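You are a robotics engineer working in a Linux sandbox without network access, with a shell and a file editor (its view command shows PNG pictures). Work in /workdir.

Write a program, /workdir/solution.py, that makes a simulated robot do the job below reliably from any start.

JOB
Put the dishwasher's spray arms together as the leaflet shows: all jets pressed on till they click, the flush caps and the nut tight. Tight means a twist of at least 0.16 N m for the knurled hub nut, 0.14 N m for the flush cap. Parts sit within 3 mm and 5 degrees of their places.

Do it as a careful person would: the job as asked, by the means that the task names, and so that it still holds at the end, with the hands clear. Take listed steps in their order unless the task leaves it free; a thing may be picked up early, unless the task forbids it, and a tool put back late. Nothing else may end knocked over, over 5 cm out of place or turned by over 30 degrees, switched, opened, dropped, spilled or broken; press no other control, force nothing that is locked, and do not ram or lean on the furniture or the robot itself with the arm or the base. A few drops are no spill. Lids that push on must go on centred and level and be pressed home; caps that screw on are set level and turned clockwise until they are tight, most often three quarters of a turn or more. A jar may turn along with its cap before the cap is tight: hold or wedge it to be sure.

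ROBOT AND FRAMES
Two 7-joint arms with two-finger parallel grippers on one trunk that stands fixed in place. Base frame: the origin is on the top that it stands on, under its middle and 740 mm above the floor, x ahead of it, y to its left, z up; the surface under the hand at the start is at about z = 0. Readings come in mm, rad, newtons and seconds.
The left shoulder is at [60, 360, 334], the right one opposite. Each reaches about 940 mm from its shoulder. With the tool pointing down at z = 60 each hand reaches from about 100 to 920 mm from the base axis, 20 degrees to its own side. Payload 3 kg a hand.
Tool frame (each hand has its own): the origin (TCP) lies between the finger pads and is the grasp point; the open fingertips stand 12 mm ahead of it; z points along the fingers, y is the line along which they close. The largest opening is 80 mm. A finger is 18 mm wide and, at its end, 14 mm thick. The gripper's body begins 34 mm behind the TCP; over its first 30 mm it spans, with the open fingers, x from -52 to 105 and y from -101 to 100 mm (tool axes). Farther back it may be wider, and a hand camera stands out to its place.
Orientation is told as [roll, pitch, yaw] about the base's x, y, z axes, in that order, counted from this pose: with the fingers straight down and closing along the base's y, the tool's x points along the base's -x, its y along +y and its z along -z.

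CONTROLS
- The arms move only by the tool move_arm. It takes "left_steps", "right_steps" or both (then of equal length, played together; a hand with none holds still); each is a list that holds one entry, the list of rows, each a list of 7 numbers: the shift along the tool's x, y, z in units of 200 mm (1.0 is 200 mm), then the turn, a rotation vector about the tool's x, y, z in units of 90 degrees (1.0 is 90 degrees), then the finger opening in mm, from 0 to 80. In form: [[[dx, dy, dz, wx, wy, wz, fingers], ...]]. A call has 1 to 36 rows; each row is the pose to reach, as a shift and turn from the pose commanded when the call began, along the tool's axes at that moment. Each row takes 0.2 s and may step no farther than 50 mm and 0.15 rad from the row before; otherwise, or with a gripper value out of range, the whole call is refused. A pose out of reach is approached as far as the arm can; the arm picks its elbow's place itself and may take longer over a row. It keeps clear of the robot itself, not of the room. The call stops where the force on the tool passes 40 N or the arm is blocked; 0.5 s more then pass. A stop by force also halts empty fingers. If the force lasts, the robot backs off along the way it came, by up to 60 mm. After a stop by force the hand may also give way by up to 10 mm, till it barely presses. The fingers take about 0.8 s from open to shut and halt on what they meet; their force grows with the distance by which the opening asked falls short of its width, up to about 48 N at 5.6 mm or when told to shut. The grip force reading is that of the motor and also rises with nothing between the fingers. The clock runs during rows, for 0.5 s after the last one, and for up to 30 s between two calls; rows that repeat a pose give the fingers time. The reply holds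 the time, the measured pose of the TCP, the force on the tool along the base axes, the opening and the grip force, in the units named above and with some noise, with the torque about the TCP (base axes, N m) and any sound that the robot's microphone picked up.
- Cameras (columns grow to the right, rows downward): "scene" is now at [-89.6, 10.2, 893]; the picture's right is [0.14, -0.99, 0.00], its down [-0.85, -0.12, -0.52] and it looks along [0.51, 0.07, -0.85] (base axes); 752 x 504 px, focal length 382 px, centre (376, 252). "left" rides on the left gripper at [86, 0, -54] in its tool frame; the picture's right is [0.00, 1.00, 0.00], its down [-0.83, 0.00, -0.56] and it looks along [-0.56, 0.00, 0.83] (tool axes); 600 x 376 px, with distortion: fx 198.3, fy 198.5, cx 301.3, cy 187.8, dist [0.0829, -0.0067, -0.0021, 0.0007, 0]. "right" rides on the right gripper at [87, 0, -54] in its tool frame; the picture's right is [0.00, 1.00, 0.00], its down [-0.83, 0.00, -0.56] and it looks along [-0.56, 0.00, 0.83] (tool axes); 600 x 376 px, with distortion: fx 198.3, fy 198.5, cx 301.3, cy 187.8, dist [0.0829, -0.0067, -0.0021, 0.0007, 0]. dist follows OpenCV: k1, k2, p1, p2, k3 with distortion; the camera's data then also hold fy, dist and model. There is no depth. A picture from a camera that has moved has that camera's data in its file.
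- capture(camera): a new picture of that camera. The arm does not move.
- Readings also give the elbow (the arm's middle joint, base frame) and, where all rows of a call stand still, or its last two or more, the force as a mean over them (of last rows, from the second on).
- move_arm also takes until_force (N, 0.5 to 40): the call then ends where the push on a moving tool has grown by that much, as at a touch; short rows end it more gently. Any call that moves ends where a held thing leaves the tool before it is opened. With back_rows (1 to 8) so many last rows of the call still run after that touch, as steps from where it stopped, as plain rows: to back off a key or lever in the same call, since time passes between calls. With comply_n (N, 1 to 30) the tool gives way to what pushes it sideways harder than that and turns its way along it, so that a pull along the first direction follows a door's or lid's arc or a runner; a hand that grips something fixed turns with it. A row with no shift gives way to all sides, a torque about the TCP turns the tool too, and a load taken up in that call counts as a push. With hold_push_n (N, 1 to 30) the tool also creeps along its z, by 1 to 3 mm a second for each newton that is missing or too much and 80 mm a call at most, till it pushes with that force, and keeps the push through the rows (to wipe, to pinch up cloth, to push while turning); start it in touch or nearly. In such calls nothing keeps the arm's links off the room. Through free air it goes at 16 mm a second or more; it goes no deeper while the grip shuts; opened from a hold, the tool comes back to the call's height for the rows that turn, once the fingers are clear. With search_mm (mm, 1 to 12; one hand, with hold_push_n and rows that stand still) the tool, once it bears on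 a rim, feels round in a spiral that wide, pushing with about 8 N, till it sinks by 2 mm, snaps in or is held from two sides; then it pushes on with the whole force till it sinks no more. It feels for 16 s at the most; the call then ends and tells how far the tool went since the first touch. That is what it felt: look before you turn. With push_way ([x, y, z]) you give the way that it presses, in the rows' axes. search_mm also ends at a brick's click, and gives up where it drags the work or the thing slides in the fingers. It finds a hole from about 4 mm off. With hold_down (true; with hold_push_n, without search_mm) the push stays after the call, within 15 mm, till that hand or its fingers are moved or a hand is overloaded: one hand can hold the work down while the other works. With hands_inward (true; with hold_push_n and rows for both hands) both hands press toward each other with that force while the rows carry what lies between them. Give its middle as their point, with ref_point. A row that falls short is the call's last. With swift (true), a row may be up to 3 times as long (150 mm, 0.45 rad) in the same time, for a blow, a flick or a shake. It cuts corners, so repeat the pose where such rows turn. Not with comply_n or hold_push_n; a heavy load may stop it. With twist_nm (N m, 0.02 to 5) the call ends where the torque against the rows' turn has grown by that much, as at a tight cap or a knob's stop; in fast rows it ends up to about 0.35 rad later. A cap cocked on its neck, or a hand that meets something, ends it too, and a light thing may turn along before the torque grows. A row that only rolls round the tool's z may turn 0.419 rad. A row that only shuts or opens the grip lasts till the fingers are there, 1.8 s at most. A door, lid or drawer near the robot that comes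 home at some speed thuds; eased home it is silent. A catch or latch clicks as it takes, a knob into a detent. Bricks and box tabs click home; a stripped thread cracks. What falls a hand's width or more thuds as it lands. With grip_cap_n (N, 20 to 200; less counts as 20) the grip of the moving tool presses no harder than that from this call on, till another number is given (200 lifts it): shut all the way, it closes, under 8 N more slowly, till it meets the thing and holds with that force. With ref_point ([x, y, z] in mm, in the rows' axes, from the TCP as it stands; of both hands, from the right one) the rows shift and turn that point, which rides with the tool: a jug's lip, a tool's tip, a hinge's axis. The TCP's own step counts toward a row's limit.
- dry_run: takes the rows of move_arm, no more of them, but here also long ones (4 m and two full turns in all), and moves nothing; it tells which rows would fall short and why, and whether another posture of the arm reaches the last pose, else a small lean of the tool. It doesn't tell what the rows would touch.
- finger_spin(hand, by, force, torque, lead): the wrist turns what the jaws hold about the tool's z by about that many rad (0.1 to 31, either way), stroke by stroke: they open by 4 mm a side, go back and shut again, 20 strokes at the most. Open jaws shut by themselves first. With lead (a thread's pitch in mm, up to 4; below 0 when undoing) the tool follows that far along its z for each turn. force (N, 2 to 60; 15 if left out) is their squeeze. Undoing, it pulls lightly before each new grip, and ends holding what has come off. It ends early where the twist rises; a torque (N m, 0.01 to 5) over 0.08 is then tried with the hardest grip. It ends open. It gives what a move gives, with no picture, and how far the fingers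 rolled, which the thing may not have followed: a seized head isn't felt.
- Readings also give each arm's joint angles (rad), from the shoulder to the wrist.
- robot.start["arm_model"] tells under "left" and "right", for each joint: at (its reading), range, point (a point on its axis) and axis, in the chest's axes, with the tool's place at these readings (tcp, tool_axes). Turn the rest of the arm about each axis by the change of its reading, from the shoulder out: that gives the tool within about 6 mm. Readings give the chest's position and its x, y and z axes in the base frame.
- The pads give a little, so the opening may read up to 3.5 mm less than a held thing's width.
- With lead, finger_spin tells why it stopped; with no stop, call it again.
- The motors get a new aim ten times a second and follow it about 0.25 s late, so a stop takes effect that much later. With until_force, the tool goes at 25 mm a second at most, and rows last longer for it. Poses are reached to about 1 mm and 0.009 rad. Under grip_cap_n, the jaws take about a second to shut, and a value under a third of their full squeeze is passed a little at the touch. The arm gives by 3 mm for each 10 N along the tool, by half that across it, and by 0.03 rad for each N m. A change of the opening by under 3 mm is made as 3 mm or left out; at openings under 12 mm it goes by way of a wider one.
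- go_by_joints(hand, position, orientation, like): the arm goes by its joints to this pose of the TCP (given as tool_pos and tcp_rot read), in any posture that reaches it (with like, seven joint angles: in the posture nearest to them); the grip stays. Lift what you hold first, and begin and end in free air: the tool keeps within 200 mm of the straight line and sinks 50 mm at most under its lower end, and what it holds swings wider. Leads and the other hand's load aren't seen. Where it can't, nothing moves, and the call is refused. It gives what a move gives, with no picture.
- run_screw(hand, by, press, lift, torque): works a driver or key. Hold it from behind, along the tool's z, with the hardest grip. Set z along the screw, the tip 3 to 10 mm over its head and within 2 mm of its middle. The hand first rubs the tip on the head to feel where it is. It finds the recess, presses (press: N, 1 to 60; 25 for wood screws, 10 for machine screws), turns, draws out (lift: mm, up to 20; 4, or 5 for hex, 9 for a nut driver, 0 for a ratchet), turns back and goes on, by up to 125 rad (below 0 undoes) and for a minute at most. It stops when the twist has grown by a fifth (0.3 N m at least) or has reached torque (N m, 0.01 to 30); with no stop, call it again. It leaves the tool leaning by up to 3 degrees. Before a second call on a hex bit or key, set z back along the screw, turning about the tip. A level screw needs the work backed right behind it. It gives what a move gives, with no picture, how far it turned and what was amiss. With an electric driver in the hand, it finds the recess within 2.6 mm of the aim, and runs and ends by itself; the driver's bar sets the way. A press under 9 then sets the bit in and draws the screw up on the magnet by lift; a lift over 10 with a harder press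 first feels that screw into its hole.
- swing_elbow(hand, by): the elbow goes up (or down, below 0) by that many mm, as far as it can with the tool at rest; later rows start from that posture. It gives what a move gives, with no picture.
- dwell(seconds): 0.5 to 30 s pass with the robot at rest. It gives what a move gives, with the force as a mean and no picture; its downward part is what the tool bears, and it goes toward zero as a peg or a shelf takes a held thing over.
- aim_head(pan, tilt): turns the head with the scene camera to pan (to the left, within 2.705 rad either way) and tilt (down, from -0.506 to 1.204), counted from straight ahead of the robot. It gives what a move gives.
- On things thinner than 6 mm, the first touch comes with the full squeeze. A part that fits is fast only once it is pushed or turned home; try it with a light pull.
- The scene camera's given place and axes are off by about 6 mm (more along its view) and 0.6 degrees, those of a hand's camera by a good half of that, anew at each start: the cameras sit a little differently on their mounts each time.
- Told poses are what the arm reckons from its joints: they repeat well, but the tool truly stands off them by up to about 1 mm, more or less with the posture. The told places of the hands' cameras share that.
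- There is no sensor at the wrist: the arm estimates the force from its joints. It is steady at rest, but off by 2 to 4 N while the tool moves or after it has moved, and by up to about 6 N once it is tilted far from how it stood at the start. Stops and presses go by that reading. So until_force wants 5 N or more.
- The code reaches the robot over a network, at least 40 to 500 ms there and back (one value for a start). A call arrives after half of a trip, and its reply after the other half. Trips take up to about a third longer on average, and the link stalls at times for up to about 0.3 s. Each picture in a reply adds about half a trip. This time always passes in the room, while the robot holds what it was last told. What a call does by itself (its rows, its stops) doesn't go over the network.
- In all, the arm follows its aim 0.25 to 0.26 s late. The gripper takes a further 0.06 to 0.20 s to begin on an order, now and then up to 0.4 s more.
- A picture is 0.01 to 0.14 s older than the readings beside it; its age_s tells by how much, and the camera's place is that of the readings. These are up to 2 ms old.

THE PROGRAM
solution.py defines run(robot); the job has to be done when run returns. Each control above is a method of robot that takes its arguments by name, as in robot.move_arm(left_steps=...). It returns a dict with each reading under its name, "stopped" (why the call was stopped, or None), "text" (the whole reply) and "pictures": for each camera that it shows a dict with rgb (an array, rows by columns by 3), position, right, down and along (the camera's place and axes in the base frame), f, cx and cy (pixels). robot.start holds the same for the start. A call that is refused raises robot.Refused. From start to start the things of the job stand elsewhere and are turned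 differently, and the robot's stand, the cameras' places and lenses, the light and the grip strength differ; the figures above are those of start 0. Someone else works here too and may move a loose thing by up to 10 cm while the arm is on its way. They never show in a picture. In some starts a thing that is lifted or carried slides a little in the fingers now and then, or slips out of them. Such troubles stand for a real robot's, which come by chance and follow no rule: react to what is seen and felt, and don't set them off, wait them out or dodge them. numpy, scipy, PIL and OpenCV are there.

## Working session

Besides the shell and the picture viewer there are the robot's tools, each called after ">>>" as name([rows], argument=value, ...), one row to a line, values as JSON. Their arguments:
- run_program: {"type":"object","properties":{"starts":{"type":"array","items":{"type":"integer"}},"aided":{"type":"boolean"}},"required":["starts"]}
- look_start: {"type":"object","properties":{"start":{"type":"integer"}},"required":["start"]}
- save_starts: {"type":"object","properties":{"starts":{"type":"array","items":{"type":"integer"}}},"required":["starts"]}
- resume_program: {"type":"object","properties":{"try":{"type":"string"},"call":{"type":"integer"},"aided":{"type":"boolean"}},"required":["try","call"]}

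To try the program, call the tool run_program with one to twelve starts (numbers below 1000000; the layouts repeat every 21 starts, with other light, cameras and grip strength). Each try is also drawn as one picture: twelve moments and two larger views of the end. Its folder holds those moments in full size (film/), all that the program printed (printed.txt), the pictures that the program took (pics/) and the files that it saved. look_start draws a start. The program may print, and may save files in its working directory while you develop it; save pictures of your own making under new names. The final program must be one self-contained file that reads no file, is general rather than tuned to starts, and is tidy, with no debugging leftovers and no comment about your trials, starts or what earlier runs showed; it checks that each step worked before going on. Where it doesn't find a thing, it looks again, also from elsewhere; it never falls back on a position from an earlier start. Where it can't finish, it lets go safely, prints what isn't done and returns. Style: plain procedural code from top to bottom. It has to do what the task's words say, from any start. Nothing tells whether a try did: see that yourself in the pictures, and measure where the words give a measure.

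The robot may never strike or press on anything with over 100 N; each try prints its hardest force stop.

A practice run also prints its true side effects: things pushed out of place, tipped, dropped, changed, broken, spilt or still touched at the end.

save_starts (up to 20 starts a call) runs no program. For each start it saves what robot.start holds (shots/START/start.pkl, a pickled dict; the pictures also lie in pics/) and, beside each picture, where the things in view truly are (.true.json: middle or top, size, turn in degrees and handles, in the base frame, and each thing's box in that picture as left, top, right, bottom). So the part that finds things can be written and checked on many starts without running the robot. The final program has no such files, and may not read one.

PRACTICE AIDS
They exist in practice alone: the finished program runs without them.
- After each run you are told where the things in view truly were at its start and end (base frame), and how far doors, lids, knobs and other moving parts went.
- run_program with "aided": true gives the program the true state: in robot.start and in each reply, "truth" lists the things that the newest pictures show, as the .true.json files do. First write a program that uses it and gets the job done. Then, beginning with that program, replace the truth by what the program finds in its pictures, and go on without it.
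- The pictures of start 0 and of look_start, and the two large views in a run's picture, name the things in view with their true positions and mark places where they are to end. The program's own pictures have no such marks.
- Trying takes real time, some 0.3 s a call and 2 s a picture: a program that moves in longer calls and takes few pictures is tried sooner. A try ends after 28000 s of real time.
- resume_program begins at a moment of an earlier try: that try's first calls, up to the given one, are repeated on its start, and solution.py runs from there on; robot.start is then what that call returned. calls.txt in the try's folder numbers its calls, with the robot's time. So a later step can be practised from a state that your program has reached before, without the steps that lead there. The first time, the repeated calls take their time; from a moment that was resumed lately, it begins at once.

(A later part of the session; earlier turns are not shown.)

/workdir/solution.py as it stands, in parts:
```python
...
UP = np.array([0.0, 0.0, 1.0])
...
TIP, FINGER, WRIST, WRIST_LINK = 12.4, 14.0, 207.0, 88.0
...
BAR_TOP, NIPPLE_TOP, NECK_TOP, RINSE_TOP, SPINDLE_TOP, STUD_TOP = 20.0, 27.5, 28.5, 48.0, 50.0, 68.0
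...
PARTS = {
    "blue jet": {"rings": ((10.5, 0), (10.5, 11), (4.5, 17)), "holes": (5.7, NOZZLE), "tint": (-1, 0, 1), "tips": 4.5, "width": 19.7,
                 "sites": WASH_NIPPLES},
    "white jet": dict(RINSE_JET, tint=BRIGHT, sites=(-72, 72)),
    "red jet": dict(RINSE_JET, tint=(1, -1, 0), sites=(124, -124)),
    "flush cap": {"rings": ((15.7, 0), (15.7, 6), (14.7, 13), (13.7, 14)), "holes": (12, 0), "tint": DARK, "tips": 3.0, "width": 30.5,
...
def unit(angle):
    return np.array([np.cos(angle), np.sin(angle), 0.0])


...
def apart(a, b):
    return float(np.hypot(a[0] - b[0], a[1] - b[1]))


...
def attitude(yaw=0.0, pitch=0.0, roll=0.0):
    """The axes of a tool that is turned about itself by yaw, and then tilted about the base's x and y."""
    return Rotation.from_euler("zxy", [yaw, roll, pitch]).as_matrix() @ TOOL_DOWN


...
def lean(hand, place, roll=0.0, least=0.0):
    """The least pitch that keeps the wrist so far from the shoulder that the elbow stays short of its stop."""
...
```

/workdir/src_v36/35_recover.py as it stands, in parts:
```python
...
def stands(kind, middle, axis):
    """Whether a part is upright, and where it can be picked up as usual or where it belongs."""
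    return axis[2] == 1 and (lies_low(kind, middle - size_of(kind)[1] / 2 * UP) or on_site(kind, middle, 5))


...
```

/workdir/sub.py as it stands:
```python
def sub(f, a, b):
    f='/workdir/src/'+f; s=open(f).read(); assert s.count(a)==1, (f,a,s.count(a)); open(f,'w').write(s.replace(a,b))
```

```bash
cd /workdir && cat src/30_handling.py
```

```text
# ---------------------------------------------------------------- the wash arm

def wash_marks():
    """The dark bores that the wash arm shows by now, as (distance along it, height, radius)."""
    nipples = [(s, BAR_TOP + 17, NOZZLE) if ("blue jet", s) in state["on"] else (s, NIPPLE_TOP, BORE) for s in WASH_NIPPLES]
    return nipples + [(s, NECK_TOP, 7.9) for s in NECKS if ("flush cap", s) not in state["on"]]


def survey_table(robot):
    """Takes the wash arm's rough pose from the head camera, with the hands out of its view."""
    for hand in HANDS:
        if not state[hand]["holds arm"]:
            park(robot, hand)
    state["arm"] = spot_wash_arm(camera(robot.capture(camera="scene")["pictures"]["scene"]))


def locate_arm(robot, hand, s, stretch=0.015):
    """Looks at the wash arm from over the place s along it. Returns the picture and the bores seen, by their place."""
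    misses = 0
    for _ in range(7):
        over = along_arm(state["arm"], s * (misses != 1), TRAVEL + 50 * (misses == 1))
        travel(robot, hand, over)
        pic = look(robot, hand)
        found = match_row(pic, wash_marks(), state["arm"], 115, stretch)
        if found:
            state["arm"] = found[0]
            if misses != 1 and apart(along_arm(state["arm"], s), over) < 8:
                return pic, {mark[0]: bore for mark, bore in found[1]}
        misses = 0 if found else misses + 1
        if misses == 2:
            survey_table(robot)
    raise Setback("the wash arm is not to be seen")


def confirm_arm(robot, hand):
    """Makes sure by a picture from where the hand is that the wash arm has not been moved."""
    pic = look(robot, hand)
    marks = [(along_arm(state["arm"], s), z, radius) for s, z, radius in wash_marks()]
    marks += [(along_arm(state["arm"] - CROSSWISE, s), RINSE_TOP + 17, NOZZLE) for kind, s in state["on"] if kind == "white jet"]
    if not any(find_bores(pic, place, z, 3, radius) for place, z, radius in marks):
        raise Setback("the wash arm is no longer where it was seen")


def calibrate(robot, hand):
    """Finds how the hand's camera sits on its mount, by looking at the wash arm's bores from several sides."""
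    park(robot, OTHER[hand])
    state[hand].update(mount=np.zeros(6), rise=0.0, width=32)
    locate_arm(robot, hand, 110 * SIDE[hand], stretch=0.15)
    target, pics = along_arm(state["arm"], 110 * SIDE[hand], 26), []
    for angles in ((0, 0, 0), (-1.3, 0, 0), (0, 0, -0.43), (0, 0.52, 0), (0, 0, 0.43), (1.3, 0, 0), (0, -0.35, 0)):
        go(robot, hand, target - attitude(*angles) @ [-9, 0, 88], np.array(angles, float))
        pics.append(look(robot, hand))
    mount, arm = np.zeros(6), state["arm"]
    for stretch in (0.15, 0.03):
        matches = [(pic, match_row(pic, wash_marks(), arm, 30, stretch)) for pic in (remounted(pic, mount) for pic in pics)]
        views = [(pic, match[1]) for pic, match in matches if match]
        if len(views) < 6:
            raise Setback("too few views show the wash arm")
        change, arm, rise, misfit = solve_mount(views, arm)
        mount += change
    if misfit > 0.7:
        raise Setback("the views of the wash arm do not agree")
    state[hand].update(mount=mount, rise=rise)
    state["arm"] = arm


def hold_arm(robot, hand):
    """Grips the wash arm by its end, so that it cannot turn, and eases that end off the table."""
    s = 208 * SIDE[hand]
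    state[hand]["width"] = 56
    locate_arm(robot, hand, s)
    angles = np.array([state["arm"][2] - np.pi * (s > 0), 0, 0])
    go(robot, hand, along_arm(state["arm"], s, TRAVEL - 15), angles)
    for z in (52, TIP + 3):
        if lower(robot, hand, along_arm(state["arm"], s, z), angles) > 3:
            raise Setback("something is in the way beside the wash arm")
        settle(robot, hand, along_arm(state["arm"], s, z), angles)
    fingers(robot, hand, 0, grip_cap_n=200)
    state[hand]["holds arm"] = True
    if not 35 < opening(hand) < 43:
        raise Setback("the grip missed the wash arm")
    sink(robot, {hand: -0.8})


# ---------------------------------------------------------------- fetching and placing

def reaches(hand, place):
    return NEAREST < apart(place, SHOULDER[hand]) < FARTHEST


def site(kind, s):
    """The place over the table where a part belongs."""
    return along_arm(state["arm"] - CROSSWISE * (kind in ("white jet", "red jet")), s)


def on_site(kind, place, within):
    return any(apart(place, site(kind, s)) < within for s in PARTS[kind]["sites"])


def lies_low(kind, foot):
    """Whether a foot is at the height of the table or of a tray."""
    return -4 < foot[2] < (7.5 if "jet" in kind else 15.5)


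def viewpoints():
    return [(x, state["table y"] + y) for y in (-480, -340, -170, 0, 170, 340, 500) for x in (290, 400, 530)]


def hand_for(place, hand):
    """That hand, unless the place is out of its reach or far on the other side."""
    across = -SIDE[hand] * np.array([place[1] - state["arm"][1], place[1]])
    return hand if np.all(across < (200, 265)) and reaches(hand, place) else OTHER[hand]


def look_down(robot, hand, kind, place, yaw=0.0):
    """A picture from over a place, with the fingers opened for that kind of part."""
    park(robot, OTHER[hand])
    state[hand]["width"] = 2 * size_of(kind)[0] + 8
    travel(robot, hand, np.array(place, float), yaw)
    return look(robot, hand)


def search(robot, hand, kind):
    """Looks for an upright loose part, first where its kind was last seen and then all over the table.

    Returns the hand that found it, if possible the given one, and two sightings of it.
    """
    last = state["last seen"][kind]
    for x, y in [(np.clip(last[0], 290, 530), last[1])] + sorted(viewpoints(), key=lambda at: apart(at, last) + 200 * (at[0] < 300)):
        finder = hand_for((x, y), hand)
        first = look_down(robot, finder, kind, (x, y, 130))
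        spots = [spot for spot in sight(first, kind, np.array([x + 30, y, 4.0]), (140, 130))
                 if reaches(finder, spot) and not is_fitted(spot[:3] + size_of(kind)[1] * UP, first)]
        if not spots:
            continue
        second = look_down(robot, finder, kind, (x, y + np.copysign(60, state["arm"][1] - y), 130))
        for spot in sorted(spots, key=lambda spot: apart(spot, (x, y))):
            for again in sight(second, kind, spot[:3], 10, spot[3:]):
                foot, miss = triangulate(kind, [(first, spot), (second, again)])
                if miss < 1.5 and lies_low(kind, foot) and not on_site(kind, foot, 20):
                    state["last seen"][kind] = foot
                    return finder, [(first, spot), (second, again)]
    state["astray"].add(kind)
    raise Setback(f"no loose {kind} is to be seen")


def look_closer(robot, hand, kind, sightings, foot):
    """Adds a sighting of the part from where the hand is now; returns its foot, on the support nearest in height."""
    pic = look(robot, hand)
    spots = [spot for spot in sight(pic, kind, foot, 8, sightings[-1][1][3:], known=True) if apart(spot, foot) < 8]
    if spots:
        sightings.append((pic, spots[0]))
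        foot, miss = triangulate(kind, sightings)
    if not spots or miss > 2.0:
        raise Setback(f"the {kind} is no longer where it was seen")
    z, height = foot[2] - 0.7, size_of(kind)[1]
    z = next((support for support in SUPPORTS if abs(support - z) <= 2), z)
    steepest, spot = sightings[2]
    return to_height(steepest, spot[:3] + height * UP, z + height) - height * UP


def grasp(robot, hand, kind, foot, place, angles, leeway=2.0, taller=0.0):
    """Lowers the open fingers beside the part toward that pose and shuts them. Tells whether they hold it and nothing else.

    leeway is the error allowed in its width; taller is what a tilt adds to its height.
    """
    radius, height = size_of(kind)
    if lower(robot, hand, place, angles, stride=3.0) > 1.5:
        sink(robot, {hand: -0.7})
    if tool(hand)[0][2] - TIP > foot[2] + max(0.6 * height, 2.5) + 0.65 * taller:
        return False
    fingers(robot, hand, 0, grip_cap_n=20 if height < 6 else 200)
    if opening(hand) < 2:
        raise Setback(f"the fingers shut on no {kind}")
    if abs(opening(hand) - PARTS[kind]["width"]) > (7 if kind == "hub seal" else leeway):
        fingers(robot, hand, 2 * radius + 8)
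        return False
    gap = foot - tool(hand)[0]
    state[hand]["load"] = {"kind": kind, "width": opening(hand), "offset": np.array([gap @ unit(angles[0]), 0, gap[2]]),
                           "tilt": swivelled(angles, -angles[0]), "home": free_spot(185)}
    return True


def meets_rinse_arm(place, angles):
    """Whether the gripper's body would come down on the rinse arm that sits on the hub."""
    tops = np.array([along_arm(state["arm"] - CROSSWISE, s, 60) for s in range(-135, 136, 15)])
    x, y, z = ((tops - place) @ attitude(*angles)).T
    return ("rinse arm", 0) in state["on"] and bool(np.any((z < -32) & (-62 < x) & (x < 115) & (abs(y) < 110)))


def heading_of(axis):
    return wrap(np.arctan2(axis[1], axis[0]), np.pi) if abs(axis[2]) < 1 else 0.0


def grip_anyhow(robot, hand, kind, middle, axis):
    """Grips a part from above, turning, shifting or leaning the hand till the fingers find room."""
    foot, away = middle - extent(kind, -axis[2]) * UP, np.copysign(1, middle[1] - state["arm"][1])
    ways = [(wrap(heading_of(axis) + turn + 0.2 * away, np.pi) - 0.2 * away, 0) for turn in (0, np.pi / 2, np.pi / 4, -np.pi / 4)]
    if meets_rinse_arm(foot + TIP * UP, LEVEL):
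        ways += [(-away * np.pi / 2, 0), (away * np.pi / 2, -away * SLANT)]
    grips = [(foot + aside * unit(yaw) + PARTS[kind]["tips"] * UP - TIP * attitude(roll=roll)[:, 2], np.array([yaw, lean(hand, foot + TIP * UP, roll), roll]))
             for aside in (0, -5, 5) for yaw, roll in ways]
    park(robot, OTHER[hand])
    if apart(tool(hand)[0], middle) > 70:
        travel(robot, hand, at_height(middle, TRAVEL))
    for place, angles in sorted(grips, key=lambda grip: meets_rinse_arm(*grip)):
        above = at_height(place, middle[2] + extent(kind, axis[2]) + TIP + 6)
        state[hand]["width"] = 2 * extent(kind, axis @ attitude(*angles)[:, 1]) + 8
        go(robot, hand, at_height(tool(hand)[0], 100), tool(hand)[1])
        go(robot, hand, at_height(place, 100), angles)
        if lower(robot, hand, above, angles) < 3:
            settle(robot, hand, above, angles)
            if grasp(robot, hand, kind, foot, place, angles, 5.0, 2 * (middle[2] - foot[2]) - size_of(kind)[1]):
                return
    raise Setback(f"the fingers find no room beside the {kind}")


def pick(robot, hand, kind, sightings):
    """Grips the sighted part from above; in some other way if it is hemmed in or was missed at this place before."""
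    foot, height = triangulate(kind, sightings)[0], size_of(kind)[1]
    travel(robot, hand, at_height(foot, 95))
    foot = look_closer(robot, hand, kind, sightings, foot)
    if (apart(foot, state.pop("missed", LEVEL)) < 8 and kind != "rinse arm") or meets_rinse_arm(foot + TIP * UP, LEVEL):
        grip_anyhow(robot, hand, kind, foot + height / 2 * UP, UP)
        return
    state["missed"], above = foot, foot + (height + TIP + 8) * UP
    angles = np.array([wrap(sightings[2][1][3], np.pi), lean(hand, above), 0])
    if lower(robot, hand, above, angles) > 2:
        raise Setback(f"something is in the way over the {kind}")
    settle(robot, hand, above, angles)
    if kind != "rinse arm":
        foot = look_closer(robot, hand, kind, sightings, foot)
    held = grasp(robot, hand, kind, foot, foot + (PARTS[kind]["tips"] + TIP) * UP, angles)
    if not held and 2 < foot[2] < TRAY_RIM:
        held = grasp(robot, hand, kind, foot, at_height(foot, TRAY_RIM + 0.7 + TIP), angles)
    if not held:
        raise Setback(f"the grip missed the {kind}")
    del state["missed"]
    if "jet" not in kind:
        state[hand]["load"]["home"] = foot


def let_go(robot, hand):
    """Opens the fingers a little and lifts the hand off."""
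    state[hand].update({"load": None, "holds arm": False})
    if state[hand]["width"] < opening(hand) - 5:
        fingers(robot, hand, min(80, opening(hand) + 8))
    lift(robot, hand)


def set_down(robot, hand, foot, yaw=0.0):
    """Sets the held part down at that place."""
    load = state[hand]["load"]
    place, angles = foot - load["offset"], swivelled(load["tilt"], yaw)
    travel(robot, hand, at_height(place, TRAVEL), yaw)
    lower(robot, hand, place + 10 * UP, angles)
    lower(robot, hand, place - 1.5 * UP, angles, slack=5, stride=2.0)
    state["last seen"][load["kind"]] = foot
    let_go(robot, hand)


def before_arm(s):
    """A place on the table between the robot and the wash arm."""
    return along_arm(state["arm"], s) - [130, 0, 0]


def free_spot(out=140):
    """Such a place that both hands reach, clear of the hub."""
    return before_arm(out if state["arm"][1] < -30 else -out)


def take(robot, hand, kind):
    """Grips a loose part, if possible with that hand, and tells with which. One that has gone astray is recovered first."""
    found = (recover_rinse_arm if kind == "rinse arm" else recover)(robot, hand, kind) if kind in state["astray"] else None
    try:
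        finder, sightings = search(robot, hand, kind)
        pick(robot, finder, kind, sightings)
    except Setback:
        if found is None:
            raise
        finder = hand_for(found, hand)
        grip_anyhow(robot, finder, kind, found, UP)
    state["astray"].discard(kind)
    return finder


def fetch(robot, hand, kind):
    """Gets a part into that hand. One that is gripped off its middle, or by the other hand, goes by way of the table."""
    for _ in range(3):
        finder = take(robot, hand, kind)
        if finder == hand and abs(state[hand]["load"]["offset"][0]) < 3:
            return
        set_down(robot, finder, free_spot())
    raise Setback(f"the {hand} hand gets no good grip on the {kind}")


def check_load(pic, hand):
    """Makes sure by the picture that the part has not slid in the fingers.

    They centre it sideways, so a sideways offset in the picture is the camera's: it goes into the mount and into the aim.
    """
    load, (place, angles) = state[hand]["load"], tool(hand)
    kind, height = load["kind"], size_of(load["kind"])[1]
    mark = [-72, 0, RINSE_HEIGHT] if kind == "rinse arm" else height * UP
    mark = place + attitude(*angles) @ attitude(*load["tilt"]).T @ (load["offset"] + mark)
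    if kind == "rinse arm" or "jet" in kind:
        seen = find_bores(pic, mark, mark[2], 10, BORE if kind == "rinse arm" else NOZZLE)
        if seen and apart(seen[0], mark + [0.7, 0, 0]) > 4.5:
            raise Setback(f"the {kind} has slid in the fingers")
    else:
        foot, share, _ = fit_ring(pic, kind, mark - height * UP)
        seen = [foot] if share > 0.15 else []
    if seen and kind != "rinse arm" and apart(seen[0], mark) < 3.5:
        load["offset"][1] = 0.6 * (seen[0] - mark)[1]
        state[hand]["mount"][0] -= load["offset"][1]


def slip_on(robot, hand, seat, entry, play, yaw=0.0):
    """Lowers the held part over the pin whose top is at the height entry, till its foot is within play of the seat."""
    load = state[hand]["load"]
    place, angles = seat - load["offset"], swivelled(load["tilt"], yaw)
    above = place + (entry + 2.5 - seat[2]) * UP
    if lower(robot, hand, above, angles) < 2.5:
        settle(robot, hand, above, angles)
    confirm_arm(robot, hand)
    if lower(robot, hand, place, angles, slack=play, stride=2.0) > play:
        send(robot, {hand: [(LEVEL, LEVEL)] * 2}, hold_push_n=8, search_mm=3, push_way=(attitude(*angles).T @ -UP).tolist())
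        if lower(robot, hand, at_height(tool(hand)[0], place[2]), angles, slack=play, stride=2.0) > play:
            state["astray"].add(load["kind"])
            raise Setback(f"the {load['kind']} does not go on")


def feel_top(robot, hand, top, width):
    """Touches a part from above with the fingertips that far apart; tells how much higher than top it is."""
    state[hand]["width"] = width
    travel(robot, hand, at_height(top, TRAVEL))
    lower(robot, hand, top + (TIP + 6) * UP, LEVEL)
    return lower(robot, hand, top + (TIP - 4) * UP, LEVEL, slack=5, stride=1.5) - 4


def press(robot, hand, shares):
    """Presses down harder and harder till it snaps; each hand named travels its share. Tells whether it snapped."""
    depth, snapped = 0.0, False
    while not snapped and depth < 18 and state["reply"][hand + "_wrist_force"][2] < 34:
        step = 1.5 if depth else 4.0
        reply = sink(robot, {name: step * share for name, share in shares.items()})
        depth, snapped = depth + step, "snap" in str(reply.get("heard"))
        if reply["stopped"]:
            return snapped
    sink(robot, {name: -depth * share for name, share in shares.items()})
    return snapped
```

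```bash
cd /workdir && cat src/35_recover.py src/40_steps.py
```

```text
# ---------------------------------------------------------------- parts that have fallen

def is_fitted(place, pic=None):
    """Whether a place belongs to a part already put on; given a picture, whether it lies behind one in that picture."""
    fitted = [at_height(site(kind, s), 29 if kind in ("blue jet", "flush cap") else 57) for kind, s in state["on"]]
    if pic:
        return any(apart(place, to_height(pic, middle, place[2])) < 16 for middle in fitted)
    return any(apart(place, middle) < 8 and place[2] < middle[2] + 7 for middle in fitted)


def examine(robot, hand, kind, spot):
    """Looks at a spot from three sides. Returns the poses (middle, axis) of the loose parts of that kind near it."""
    pics = [look_down(robot, hand, kind, at_height(spot, 100), yaw) for yaw in (1.3, 0.0, -1.3)]
    guesses = [place for place, _ in lumps(pics, kind, spot, 42, range(4, 44, 4)) if not is_fitted(place)]
    poses = [fit_pose(pics, kind, guess) for guess in guesses[:3]]
    return [pose for pose in poses if pose and not is_fitted(pose[0])]


def stands(kind, middle, axis):
    """Whether a part is upright, and where it can be picked up as usual or where it belongs."""
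    return axis[2] == 1 and (lies_low(kind, middle - size_of(kind)[1] / 2 * UP) or on_site(kind, middle, 5))


def turn_over(robot, hand, kind, middle, axis):
    """Grips a part with the hand tipped one way and sets it down with the hand tipped the other way, so that its top comes up.

    One whose top points down too far for that is only laid on its side.
    """
    yaw, tilt = heading_of(axis), np.arccos(axis[2])
    turn = tilt if tilt < 1.9 else tilt - np.pi / 2
    first, last = (-0.55, min(0.88, turn - 0.55)) if axis[0] <= 0 else (0.88, max(-0.55, 0.88 - turn))
    start, end = (swivelled((0, pitch, 0), yaw) for pitch in (first, last))
    place = middle - 7 * attitude(*start)[:, 2]
    place[2] = max(place[2], TIP + 3.6)
    above = at_height(place, 45)
    state[hand]["width"] = 2 * size_of(kind)[0] + 8
    go(robot, hand, above, start, [(at_height(place, 100), start)])
    settle(robot, hand, above, start)
    if not grasp(robot, hand, kind, place - TIP * UP, place, start):
        raise Setback(f"the grip missed the fallen {kind}")
    grip = attitude(*start).T @ (middle - tool(hand)[0])
    place = at_height(middle, extent(kind, -np.cos(tilt - abs(last - first))) - 1) - attitude(*end) @ grip
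    go(robot, hand, at_height(place, 40), end, [(above, start)])
    lower(robot, hand, at_height(place, max(place[2], TIP + 3)), end, slack=4, stride=2.0)
    let_go(robot, hand)


def stand_up(robot, hand, kind, middle, axis):
    """Stands a fallen part upright on the free spot, by as many new grips as that takes. Returns its middle if it is seen."""
    spot = free_spot()
    for _ in range(12):
        if apart(middle, spot) > 25 or abs(heading_of(axis)) > 0.4 or hand != "left" or axis[2] == 1:
            grip_anyhow(robot, hand, kind, middle, axis)
            set_down(robot, hand, spot, wrap(tool(hand)[1][0] - heading_of(axis), np.pi) * (abs(axis[2]) < 1))
        else:
            turn_over(robot, hand, kind, middle, axis)
        hand, state["last seen"][kind] = "left", spot
        poses = examine(robot, hand, kind, spot)
        if not poses:
            return None
        middle, axis = min(poses, key=lambda pose: apart(pose[0], spot))
        if stands(kind, middle, axis):
            return middle
    raise Setback(f"the {kind} does not come to stand upright")


def recover(robot, hand, kind):
    """Looks all over the table till each loose part of that kind is accounted for, and stands up one that has fallen.

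    Returns the middle of one that stands, if there is any.
    """
    leads = []
    for x, y in viewpoints():
        pic = look_down(robot, hand_for((x, y), hand), kind, (x, y, 130))
        leads += [(score - apart(spot, state["last seen"][kind]) / 2500, spot)
                  for spot, score in lumps([pic], kind, (x + 20, y), 150, [12]) if not is_fitted(spot, pic)]
    missing = sum((kind, s) not in state["on"] for s in PARTS[kind]["sites"])
    visited, standing = [], []
    for _, spot in sorted(leads, key=lambda lead: -lead[0]):
        finder = hand_for(spot, hand)
        on_table = spot[0] < 640 and -500 < spot[1] - state["table y"] < 620
        if not on_table or not reaches(finder, spot) or any(apart(spot, other) < 25 for other in visited + standing):
            continue
        visited.append(spot)
        poses = examine(robot, finder, kind, spot)
        standing += [middle for middle, axis in poses if stands(kind, middle, axis) and all(apart(middle, other) > 10 for other in standing)]
        fallen = [pose for pose in poses if not stands(kind, *pose)]
        if len(standing) >= missing or len(visited) > missing + 14:
            break
        if fallen:
            return stand_up(robot, finder, kind, *fallen[0])
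    return min(standing, key=lambda middle: apart(middle, state["last seen"][kind]), default=None)


def recover_rinse_arm(robot, hand, kind):
    """Takes a rinse arm that lies askew by its bar, and lays it on the free table beside the wash arm."""
    views = ((at_height(state["arm"], TRAVEL) + [0, y, 0], yaw) for y in range(40, -400, -60) for yaw in (1.3, -1.3))
    poses = (spot_rinse_arm(look_down(robot, hand, kind, over, yaw), over) for over, yaw in views)
    middle, way = next(filter(None, poses), (None, None))
    if middle is None:
        return
    state["last seen"][kind] = middle
    if on_site(kind, middle, 3):
        raise Setback("it has fallen onto the hub")
    for s in np.copysign(1, way[2]) * np.array([60, 100, -60, -100]):
        tips = middle + s * way - 19 * UP
        angles = np.array([heading_of(way), lean(hand, tips + 50 * UP), 0])
        go(robot, hand, at_height(tips, 130), angles, [(at_height(tool(hand)[0], 130), tool(hand)[1])])
        if grasp(robot, hand, kind, tips - 2 * UP, tips + TIP * UP, angles, leeway=26.0):
            turned = np.copysign(np.pi / 2, s)
            go(robot, hand, at_height(before_arm(-10), HIGH), np.array([turned, 0, 0]), [(at_height(tips, HIGH), angles)])
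            set_down(robot, hand, before_arm(abs(s) - 70) + 4.5 * UP, turned)
            state["last seen"][kind] = before_arm(-70)
            return
    raise Setback("the fingers find no room beside the fallen rinse arm")


# ---------------------------------------------------------------- the steps of the leaflet

def see_jet(pic, kind, s, seat):
    """Notes and tells whether the picture shows a jet standing on the nipple at s."""
    state["on"].discard((kind, s))
    if any(abs(spot[0] - seat[0]) < 3 and abs(spot[1] - seat[1]) < 8 for spot in sight(pic, kind, seat + 0.5 * UP, 6)):
        state["on"].add((kind, s))
    return (kind, s) in state["on"]


def press_jet_home(robot, kind, s, seat, shares):
    """Presses a jet onto its nipple: in the grip if it is held, and else or thereafter with the shut fingertips."""
    top, snapped = seat + size_of(kind)[1] * UP, False
    if state["left"]["load"]:
        slip_on(robot, "left", seat + UP, seat[2] + 7.5, 2.0)
        state["on"].add((kind, s))
        snapped = press(robot, "left", shares)
        let_go(robot, "left")
    if not snapped:
        if abs(feel_top(robot, "left", top, 0)) > 3.5:
            raise Setback("no jet is felt on the nipple")
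        snapped = press(robot, "left", shares) or tool("left")[0][2] - TIP < top[2] + 0.4
        lift(robot, "left")
    if not snapped:
        raise Setback("the jet has not clicked")


def fit_blue_jet(robot, s):
    kind = "blue jet"
    pic, bores = locate_arm(robot, "left", s)
    if not see_jet(pic, kind, s, along_arm(state["arm"], s, BAR_TOP)):
        fetch(robot, "left", kind)
        pic, bores = locate_arm(robot, "left", s)
        check_load(pic, "left")
    seat = at_height(bores[s], BAR_TOP) if state["left"]["load"] and s in bores else along_arm(state["arm"], s, BAR_TOP)
    press_jet_home(robot, kind, s, seat, {"left": 1.0})
    pic, _ = locate_arm(robot, "left", s)
    if not see_jet(pic, kind, s, along_arm(state["arm"], s, BAR_TOP)):
        raise Setback("the jet is not seen on its nipple")


def put_on(robot, hand, kind, s, rest, entry):
    """Puts a part loosely on the neck or the hub at s, where its foot is to rest at that height."""
    height = size_of(kind)[1]
    if (kind, s) not in state["on"] and apart(state["last seen"][kind], along_arm(state["arm"], s)) > 15:
        fetch(robot, hand, kind)
        pic, bores = locate_arm(robot, hand, s)
        check_load(pic, hand)
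        seat = at_height(bores.get(s, along_arm(state["arm"], s)), rest + 1.0 * (height < 6))
        slip_on(robot, hand, seat, entry, 2.0, yaw=(state["arm"][2] - np.pi / 2) * (kind == "rinse arm"))
        let_go(robot, hand)
    state["on"].add((kind, s))
    pic, _ = locate_arm(robot, hand, s)
    beside = kind == "rinse arm" and not find_bores(pic, site("white jet", -72), RINSE_TOP + 7.5, 8, BORE)
    excess = -rest if beside else feel_top(robot, hand, along_arm(state["arm"], s, rest + height), 22)
    if excess < -2.5:
        state["on"].discard((kind, s))
        state["last seen"][kind] = along_arm(state["arm"], s) - [30, 0, 0]
        raise Setback("it is not in its place")
    if abs(excess) > 1.8:
        raise Setback(f"its top is {excess:.1f} mm off the height it should have")
    lift(robot, hand)


def twist_tight(robot, hand, rest):
    """Turns on in small steps till the twist, over its reading at rest, shows the thread's end. Tells whether it did."""
    most = 0.0
    for _ in range(16):
        most = max(most, twist(robot, hand, 0.07)[hand + "_torque"][2] - rest)
        if most > 0.48:
            break
    return most > 0.35


def tighten(robot, hand, kind, s, seat, lead, turns):
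    """Screws a part down to its seat, stroke by stroke, while the other hand holds the wash arm."""
    part, height, stroke = PARTS[kind], size_of(kind)[1], 3.4
    park(robot, hand)
    hold_arm(robot, OTHER[hand])
    state[hand]["width"] = part["width"] + 11
    locate_arm(robot, hand, s)
    place, wound = along_arm(state["arm"], s, seat + 6 + TIP), np.array([2.9 if hand == "right" else 0.5, 0, 0])
    if lower(robot, hand, place, LEVEL) > 2:
        raise Setback("the fingers cannot get down beside it")
    settle(robot, hand, place, LEVEL)
    turned, resists, tight = 0.0, False, False
    while not tight:
        if turned > 2 * np.pi * (turns + 1.5):
            raise Setback("it turns without getting tight")
        twist(robot, hand, tool(hand)[1][0] - wound[0])
        settle(robot, hand, place, wound)
        rest = state["reply"][hand + "_torque"][2]
        fingers(robot, hand, 0, grip_cap_n=200)
        if abs(opening(hand) - part["width"]) > 2.5:
            raise Setback("the grip missed it")
        if resists:
            tight, resists = twist_tight(robot, hand, rest), False
        else:
            resists = bool(twist(robot, hand, stroke, lead, twist_nm=0.4)["stopped"])
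        turned += wound[0] - tool(hand)[1][0]
        fingers(robot, hand, part["width"] + 11)
    twist(robot, hand, tool(hand)[1][0])
    lift(robot, hand)
    let_go(robot, OTHER[hand])
    excess = feel_top(robot, hand, at_height(place, seat + height), 22)
    if excess > 1.5:
        raise Setback(f"it is stuck {excess:.1f} mm over its seat")
    lift(robot, hand)


def look_at_nipple(robot, kind, s):
    """Looks at the rinse arm's nipple at s from over it. Returns the picture and the rinse arm's pose."""
    locate_arm(robot, "left", 0)
    rinse = state["arm"] - CROSSWISE
    travel(robot, "left", along_arm(rinse, s, TRAVEL + 15))
    pic = look(robot, "left")
    capped = see_jet(pic, kind, s, along_arm(rinse, s, RINSE_TOP))
    nipple = along_arm(rinse, s, RINSE_TOP + (17 if capped else 7.5))
    bores = find_bores(pic, nipple, nipple[2], 8, NOZZLE if capped else BORE)
    if not bores:
        raise Setback("the nipple is not where it should be")
    rinse[2] += (bores[0] - nipple) @ unit(rinse[2] + np.pi / 2) / s
    return pic, rinse


def slanted(place, end):
    """The right hand's pose at that place when it leans out of the left one's way, at the rinse arm's near or far end."""
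    least = 0.2 if end > 0 else np.interp(place[1], (0, 100), (0, -0.2))
    return place, np.array([0, lean("right", place, SLANT, least), SLANT])


def fit_rinse_jet(robot, kind, s):
    """The rinse arm rocks on its hub, so the right hand backs its other end while the left one presses."""
    park(robot, "right")
    pic, rinse = look_at_nipple(robot, kind, s)
    if (kind, s) not in state["on"]:
        fetch(robot, "left", kind)
        park(robot, "right")
        pic, rinse = look_at_nipple(robot, kind, s)
        check_load(pic, "left")
    far = -124 * np.sign(s)
    touch = along_arm(rinse, far + 2 * np.sign(far), RINSE_TOP + (17 if ("red jet", far) in state["on"] else 7.5))
    angles = slanted(touch + 45 * UP, far)[1]
    backing = touch - attitude(*angles) @ [0, -FINGER, TIP]
    away, state["right"]["width"] = backing + [0, -250, 50], 0
    travel(robot, "right", away)
    try:
        go(robot, "right", backing + 25 * UP, angles, [slanted(backing + [0, -170, 50], far)])
        if lower(robot, "right", backing, angles) > 3:
            raise Setback("the right hand cannot get down on the rinse arm")
        press_jet_home(robot, kind, s, along_arm(rinse, s, RINSE_TOP), {"left": 1.0, "right": abs(s) / 126})
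    finally:
        way = [slanted(at_height(tool("right")[0], backing[2] + 35), far), slanted(away + [0, 80, 0], far)]
        go(robot, "right", away, upright("right", away), way)
    look_at_nipple(robot, kind, s)
    if (kind, s) not in state["on"]:
        raise Setback("the jet is not seen on its nipple")


# ---------------------------------------------------------------- the job

def withdraw(robot, hand):
    """Parks a hand; it keeps a part that it carries."""
    if not state[hand]["load"]:
        let_go(robot, hand)
    park(robot, hand)


def unload(robot, hand):
    load = state[hand]["load"]
    if load:
        set_down(robot, hand, load["home"])
        park(robot, hand)


def tidy_up(robot):
    """Gets both hands clear and sets down what they carry. Each is tried twice, since one arm can block the other."""
    for action, hand in itertools.product((withdraw, withdraw, unload, unload), HANDS):
        try:
            action(robot, hand)
        except (Setback, robot.Refused) as trouble:
            print(f"while clearing the hands: {trouble}")


def attempt(robot, name, step, *details):
    """Does a step, starting it afresh after each setback; after three, any part may have fallen. Tells whether it got done."""
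    for setbacks in range(10):
        if setbacks >= 3:
            state["astray"].update(PARTS)
        try:
            step(robot, *details)
            state["astray"].clear()
            return True
        except (Setback, robot.Refused) as trouble:
            print(f"{name}: {trouble}")
            tidy_up(robot)
    return False


def plan():
    """The steps in the leaflet's order, as (name, function, its arguments)."""
    steps = [(f"calibrate the {hand} camera", calibrate, hand) for hand in ("right", "left")]
    steps += [(f"press on the blue jet at {s} mm", fit_blue_jet, s) for s in WASH_NIPPLES]
    for hand, s in zip(("right", "left"), NECKS):
        steps += [(f"put on the {hand} flush cap", put_on, hand, "flush cap", s, 24.0, NECK_TOP),
                  (f"tighten the {hand} flush cap", tighten, hand, "flush cap", s, BAR_TOP, 2.0, 2.0)]
    steps += [(f"put on the {kind}", put_on, "right", kind, 0, rest, entry) for kind, rest, entry in
              (("hub seal", 28.0, SPINDLE_TOP), ("rinse arm", 32.0, SPINDLE_TOP), ("washer", 48.0, SPINDLE_TOP), ("hub nut", 60.0, STUD_TOP))]
    steps += [("tighten the hub nut", tighten, "right", "hub nut", 0, 52.0, 1.25, 6.4)]
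    steps += [(f"press on the {kind} at {s} mm", fit_rinse_jet, kind, s) for kind in ("white jet", "red jet") for s in PARTS[kind]["sites"]]
    return steps


def begin(robot):
    arm = spot_wash_arm(camera(robot.start["pictures"]["scene"]))
    state.update({"reply": robot.start, "arm": arm, "table y": arm[1], "on": set(), "astray": set(),
                  "last seen": {kind: (400, arm[1] + (340 if "jet" in kind else -340)) for kind in PARTS}})
    for hand in HANDS:
        state[hand] = {"width": 80, "mount": np.zeros(6), "rise": 0.0, "load": None, "holds arm": False}


def run(robot):
    begin(robot)
    steps = plan()
    while steps and attempt(robot, *steps[0]):
        steps.pop(0)
    tidy_up(robot)
    print("Not done: " + "; ".join(step[0] for step in steps) if steps else "The spray arms are assembled.")
```

```bash
cd /workdir && ls runs | tail -14; cat ev.sh; ls runs/036_*86* ; awk 'length > 140 {print FILENAME": "FNR": "length}' src/[1-4]*.py
```

```text
035_start81
035_start82
036_start103
036_start85
036_start86
036_start87
036_start88
036_start89
036_start90
036_start91
036_start92
036_start93
036_start94
036_start95
#!/bin/bash
# setbacks per run
for d in "$@"; do echo "=== $d"; grep -v '^\[' $d/dbg.txt | cut -c1-190 | sed -E 's/\[[-0-9. ]+\]/[..]/' | uniq -c; done
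calls.txt
dbg.txt
film
film.png
log.pkl
pics
printed.txt
saved.pkl
solution.py
src/30_handling.py: 203: 158
src/35_recover.py: 88: 141
src/40_steps.py: 210: 142
```

```bash
cd /workdir && ./ev.sh runs/036_*86* runs/036_*93* 2>&1 | cut -c1-220 | head -80; cat inject.py
```

```text
=== runs/036_start86
      1 put on the washer: the washer slipped out of the fingers
      1 press on the white jet at 72 mm: the white jet slipped out of the fingers
      1 press on the white jet at 72 mm: the fingers shut on no white jet
      1 press on the red jet at -124 mm: the red jet slipped out of the fingers
      1 The spray arms are assembled.
=== runs/036_start93
      1 press on the blue jet at -154 mm: the blue jet slipped out of the fingers
      1 press on the blue jet at -112 mm: the blue jet slipped out of the fingers
      1 put on the hub seal: the hub seal slipped out of the fingers
      1 put on the hub seal: it is not in its place
      1 put on the rinse arm: the rinse arm slipped out of the fingers
      1 put on the hub nut: the hub nut slipped out of the fingers
      1 press on the red jet at -124 mm: the red jet slipped out of the fingers
      1 The spray arms are assembled.

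# ---- practice only: lets parts fall while they are carried
_mv = _Spy.move_arm
INJ = {'rng': None, 'load': None, 'at': None, 'done': set()}
def _inject(s, **k):
    if INJ['rng'] is None: INJ['rng'] = np.random.default_rng(int(abs(s.start['left_tool_pos'][0]) * 10) + SEED)
    rng = INJ['rng']
    if state['reply']['t'] > 3300: raise RuntimeError('practice time is up')
    for h in HANDS:
        load = state[h]['load']
        if load and h + '_steps' in k and set(k) <= {h + '_steps', 'until_force'}:
            if INJ['load'] is not load:
                INJ['load'] = load
                INJ['at'] = int(rng.choice(WHEN)) if DBG['step'] not in INJ['done'] and rng.random() < CHANCE.get(load['kind'], 0.3) else None
                INJ['done'].add(DBG['step'])
            if INJ['at'] is not None:
                INJ['at'] -= 1
                if INJ['at'] < 0 or 'until_force' in k:
                    INJ['at'] = None
                    rows = [list(r) for r in k[h + '_steps'][0]][:26]
                    j = int(rng.integers(len(rows)))
                    if 'until_force' in k: j = j * 2 // 3; rows = rows[:j + 1]
                    n = len(rows)
                    rows += [list(rows[-1]) for _ in range(9)]
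                    for r in rows[j:j + 3]: r[6] = PARTS[load['kind']]['width'] + 10
                    print(_t(), 'INJECT', load['kind'], 'row', j, 'of', n, 'from', tool(h)[0], 'descent' if 'until_force' in k else '')
                    k = {h + '_steps': [rows]}
    return _mv(s, **k)
_Spy.move_arm = _inject
SEED = 3
WHEN = [0, 1, 99, 99]
CHANCE = {'blue jet': 0.06, 'white jet': 0.3, 'red jet': 0.3, 'flush cap': 0.15, 'hub seal': 0.25, 'washer': 0.3, 'hub nut': 0.3, 'rinse arm': 0.2}
```

View /workdir/runs/036_start86/film.png

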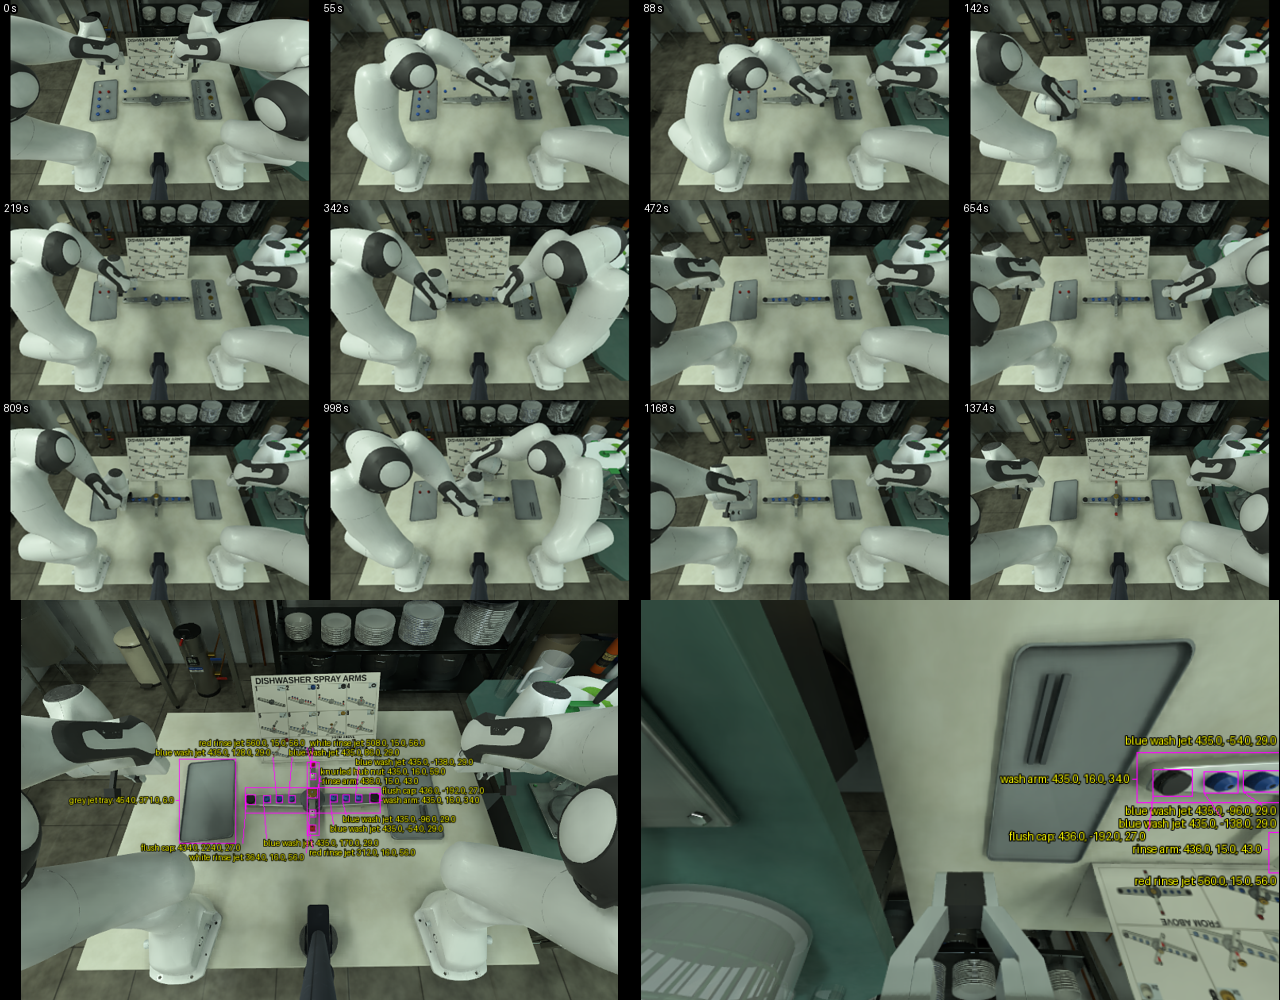

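```bash
cd /workdir && grep -n -i "washer" runs/036_start86/dbg.txt | cut -c1-200 | head -20; echo; grep -n -i "washer" runs/036_start93/dbg.txt | cut -c1-200 | head; cat src/90_debug.py | head -90
```

```text
257:[  636.6 #488] ===== put on the washer (cpu 24)
258:[  641.9 #494] closer washer [ 391.25 -356.02   12.  ] tri [ 391.09 -355.9    11.78] 0.3
260:[  646.3 #497] closer washer [ 391.25 -356.02   12.  ] tri [ 391.08 -355.84   11.76] 0.32
263:[  649.1 #499] grasp  right washer [ 391.25 -356.02   12.  ] [ 391.25 -356.02   24.4 ] [0. 0. 0.] -> True 
264:[  649.1 #499] take  right washer -> right 
265:[  649.1 #499] INJECT washer row 1 of 3 from [ 390.8 -356.2   24.9] 
266:put on the washer: the washer slipped out of the fingers
271:[  720.1 #554] examine  right washer [ 393.  -352.5   12. ] -> (([ 391.68 -355.23   13.98],[0. 0. 1.]),([ 370.24 -355.48   14.8 ],[-0.01 -0.99  0.13]),([ 407.41 -364.24   14.78],[ 0.64 -0.52  0.57
272:[  720.1 #554] recover  right washer -> [ 391.68 -355.23   13.98] 
273:[  731.0 #560] closer washer [ 392.02 -355.29   12.  ] tri [ 392.58 -355.36   11.49] 0.28
275:[  735.3 #563] closer washer [ 392.02 -355.29   12.  ] tri [ 392.34 -355.46   11.94] 0.27
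278:[  738.5 #565] grasp  right washer [ 392.02 -355.29   12.  ] [ 392.02 -355.29   24.4 ] [0. 0. 0.] -> True 
279:[  738.5 #565] take  right washer -> right 
280:[  742.9 #568] HELD bearing washer true-assumed [0.4 0.8 0.7] tilt 0
284:[  745.9 #570] HELD bearing washer true-assumed [ 1.4 -0.3  0. ] tilt 0

393:[ 1770.9 #943] ===== put on the washer (cpu 85)
394:[ 1779.3 #949] closer washer [ 397.62 -262.51   12.  ] tri [ 397.36 -262.46   12.23] 0.11
396:[ 1787.0 #953] closer washer [ 397.62 -262.51   12.  ] tri [ 397.23 -262.35   12.44] 0.16
399:[ 1792.0 #955] grasp  right washer [ 397.62 -262.51   12.  ] [ 397.62 -262.51   24.4 ] [0. 0. 0.] -> True 
400:[ 1792.0 #955] take  right washer -> right 
401:[ 1797.0 #958] HELD bearing washer true-assumed [-0.  -1.  -0.3] tilt 0
405:[ 1802.1 #961] HELD bearing washer true-assumed [0.9 0.7 0. ] tilt 0


# ---- DEBUG (not part of the final program)
import pickle as _pickle, time as _time, traceback as _tb, copy as _copy
np.set_printoptions(suppress=True, precision=2, linewidth=220)
import builtins as _bi
_dbgf = open('dbg.txt', 'w')
def print(*a):
    _bi.print(*a, file=_dbgf, flush=True)
    if not str(a[0]).startswith('['): _bi.print(*[str(x)[:110] for x in a])
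LOG = []; DBG = {'calls': 0, 'truth': None}
NAMES={"blue jet":"blue wash jet","red jet":"red rinse jet","white jet":"white rinse jet","flush cap":"flush cap","hub seal":"hub seal","washer":"bearing washer","hub nut":"knurled hub nut","rinse arm":"rinse arm"}
def _t(): return f"[{state['reply']['t']:7.1f} #{DBG['calls']}]"
def _short(v):
    if isinstance(v, dict): return '{..}' if 'rgb' in v or len(v) > 4 else str({k: _short(x) for k, x in v.items()})
    if isinstance(v, np.ndarray): return str(v.round(2))
    if isinstance(v, (list, tuple)): return '(' + ','.join(_short(x) for x in v) + ')'
    if isinstance(v, float): return f'{v:.2f}'
    return '' if hasattr(v, 'move_arm') else str(v)
def _trace(name, post=None):
    f = globals()[name]
    def g(*a, **k):
        r = f(*a, **k)
        print(_t(), name, ' '.join(_short(x) for x in a)[:110], '->', _short(r)[:150], post(*a) if post else '')
        return r
    globals()[name] = g
def _hand(*a):
    h = [x for x in a if isinstance(x, str) and x in HANDS][0]; r = state['reply']
    return f"p={tool(h)[0].round(1)} F={r[h+'_wrist_force']} Tz={r[h+'_torque'][2]} w={opening(h)} gf={r[h+'_gripper_force']}"
for _n in ('lower', 'fingers', 'feel_top', 'press', 'twist_tight'): _trace(_n, _hand)
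for _n in ('check_load', 'solve_mount', 'grasp', 'grip_anyhow', 'stand_up', 'take', 'turn_over', 'recover'): _trace(_n)
def _near(robot, hand, kind, spot):
    return 'TRUE ' + str([(t['centre'], t['tilt']) for t in DBG['truth'] or [] if t['name'] == NAMES[kind] and apart(t['centre'], spot) < 60])
_trace('examine', _near)
_de = differential_evolution
def differential_evolution(*a, **k):
    r = _de(*a, **k); print(_t(), 'fit', r.x[:3].round(1), np.degrees(r.x[3:]).round(), 'score', round(-r.fun, 2)); return r
_lc = look_closer
def look_closer(robot, hand, kind, sightings, foot):
    r = _lc(robot, hand, kind, sightings, foot); f, m = triangulate(kind, sightings); print(_t(), 'closer', kind, r, 'tri', f, round(m, 2)); return r
_trace('locate_arm', lambda *a: f"arm={state['arm'][:2].round(1)} {np.degrees(state['arm'][2]):.1f}")
class _Spy:
    def __init__(s, robot): s._r = robot; s.start = robot.start; s.Refused = robot.Refused
    def move_arm(s, **k):
        r = s._r.move_arm(**k); DBG['calls'] += 1
        for h in HANDS:
            if state[h]['holds arm'] and np.linalg.norm(r[h + '_wrist_force']) > 12: print(f"[{r['t']:7.1f} #{DBG['calls']}] HOLD", h, r[h + '_wrist_force'], r[h + '_tool_pos'], list(k))
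        extra = {a: r.get(a) for a in ('stopped', 'heard') if r.get(a)}
        if 'search_mm' in k: extra['text'] = [l for l in r['text'].split('\n') if 'first touch' in l]
        if 'out of reach' in r['text']: extra['reach'] = [l for l in r['text'].split('\n') if 'out of reach' in l][0][30:] + str([r[h + '_joint angles'] for h in HANDS])
        if extra and not ('until_force' in k and 'as much as was asked' in str(r.get('stopped')) and not r.get('heard')):
            h = [h for h in HANDS if h + '_steps' in k][0]
            print(f"[{r['t']:7.1f} #{DBG['calls']}] EVENT", str(extra)[:420], r[h + '_tool_pos'], r[h + '_wrist_force'], r[h + '_gripper_width'])
        return r
    def swing_elbow(s, **k):
        j = state['reply'][k['hand'] + '_joint angles']; r = s._r.swing_elbow(**k); DBG['calls'] += 1
        print(f"[{r['t']:7.1f} #{DBG['calls']}] SWING", k['hand'], j, '->', r[k['hand'] + '_joint angles'], r[k['hand'] + '_tool_pos']); return r
    def go_by_joints(s, **k):
        j = state['reply'][k['hand'] + '_joint angles']
        try: r = s._r.go_by_joints(**k)
        except s.Refused as e: print(_t(), 'JOINTS refused', j, e); raise
        DBG['calls'] += 1
        print(f"[{r['t']:7.1f} #{DBG['calls']}] JOINTS", k['hand'], j, '->', r[k['hand'] + '_joint angles'], r[k['hand'] + '_tool_pos'], r.get('stopped')); return r
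    def capture(s, camera):
        r = s._r.capture(camera=camera); DBG['calls'] += 1; DBG['truth'] = r.get('truth')
        if camera in HANDS:
            p, a = tool(camera); st = state[camera]
            LOG.append(dict(hand=camera, place=p, angles=a, width=opening(camera), mount=st['mount'].copy(), dz=st['rise'], call=DBG['calls'], tag=DBG.get('step'), truth=r.get('truth'), load=st['load'], arm=state['arm'].copy(), on=set(state['on'])))
            if st['load'] and r.get('truth'):
                c = [t for t in r['truth'] if t['name'] == NAMES[st['load']['kind']]]
                c = min(c, key=lambda t: np.linalg.norm(np.array(t['centre']) - p), default=None)
                if c: print(_t(), 'HELD', c['name'], 'true-assumed', (np.r_[c['centre'][:2], c['foot_top_z'][0]] - p - st['load']['offset']).round(1), 'tilt', c['tilt'])
        return r
    def __getattr__(s, n): return getattr(s._r, n)
_attempt = attempt
def attempt(robot, name, step, *details):
    DBG['step'] = name
    print(_t(), '=====', name, f'(cpu {_time.process_time():.0f})')
    SAVED[name] = (DBG['calls'], _copy.deepcopy({k: v for k, v in state.items() if k != 'reply'}))
    _pickle.dump(LOG, open('log.pkl', 'wb')); _pickle.dump(SAVED, open('saved.pkl', 'wb'))
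    return _attempt(robot, name, step, *details)
SAVED = {}
_run = run
def run(robot):
    try: _run(_Spy(robot))
    except Exception: _tb.print_exc(); print(_tb.format_exc())
    _pickle.dump(LOG, open('log.pkl', 'wb'))
```

```bash
cd /workdir && python3 - <<'E'
from sub import sub
sub('30_handling.py', '''    grips = [(foot + aside * unit(yaw) + PARTS[kind]["tips"] * UP - TIP * attitude(roll=roll)[:, 2], np.array([yaw, lean(hand, foot + TIP * UP, roll), roll]))
             for aside in (0, -5, 5) for yaw, roll in ways]
''', '''    tips = foot + PARTS[kind]["tips"] * UP
    grips = [(tips + aside * unit(yaw) - TIP * attitude(roll=roll)[:, 2], np.array([yaw, lean(hand, foot + TIP * UP, roll), roll]))
             for aside in (0, -5, 5) for yaw, roll in ways]
''')
sub('35_recover.py', '''        standing += [middle for middle, axis in poses if stands(kind, middle, axis) and all(apart(middle, other) > 10 for other in standing)]
''', '''        standing += [middle for middle, axis in poses
                     if stands(kind, middle, axis) and all(apart(middle, other) > 10 for other in standing)]
''')
sub('40_steps.py', '''    steps += [(f"put on the {kind}", put_on, "right", kind, 0, rest, entry) for kind, rest, entry in
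              (("hub seal", 28.0, SPINDLE_TOP), ("rinse arm", 32.0, SPINDLE_TOP), ("washer", 48.0, SPINDLE_TOP), ("hub nut", 60.0, STUD_TOP))]
''', '''    stack = ("hub seal", 28.0, SPINDLE_TOP), ("rinse arm", 32.0, SPINDLE_TOP), ("washer", 48.0, SPINDLE_TOP), ("hub nut", 60.0, STUD_TOP)
    steps += [(f"put on the {kind}", put_on, "right", kind, 0, rest, entry) for kind, rest, entry in stack]
''')
E
./build.sh final; awk 'length > 140 {print FILENAME": "FNR": "length}' solution.py; grep -n "open(\|pickle\|truth" solution.py
```

```text
1378 solution.py
```

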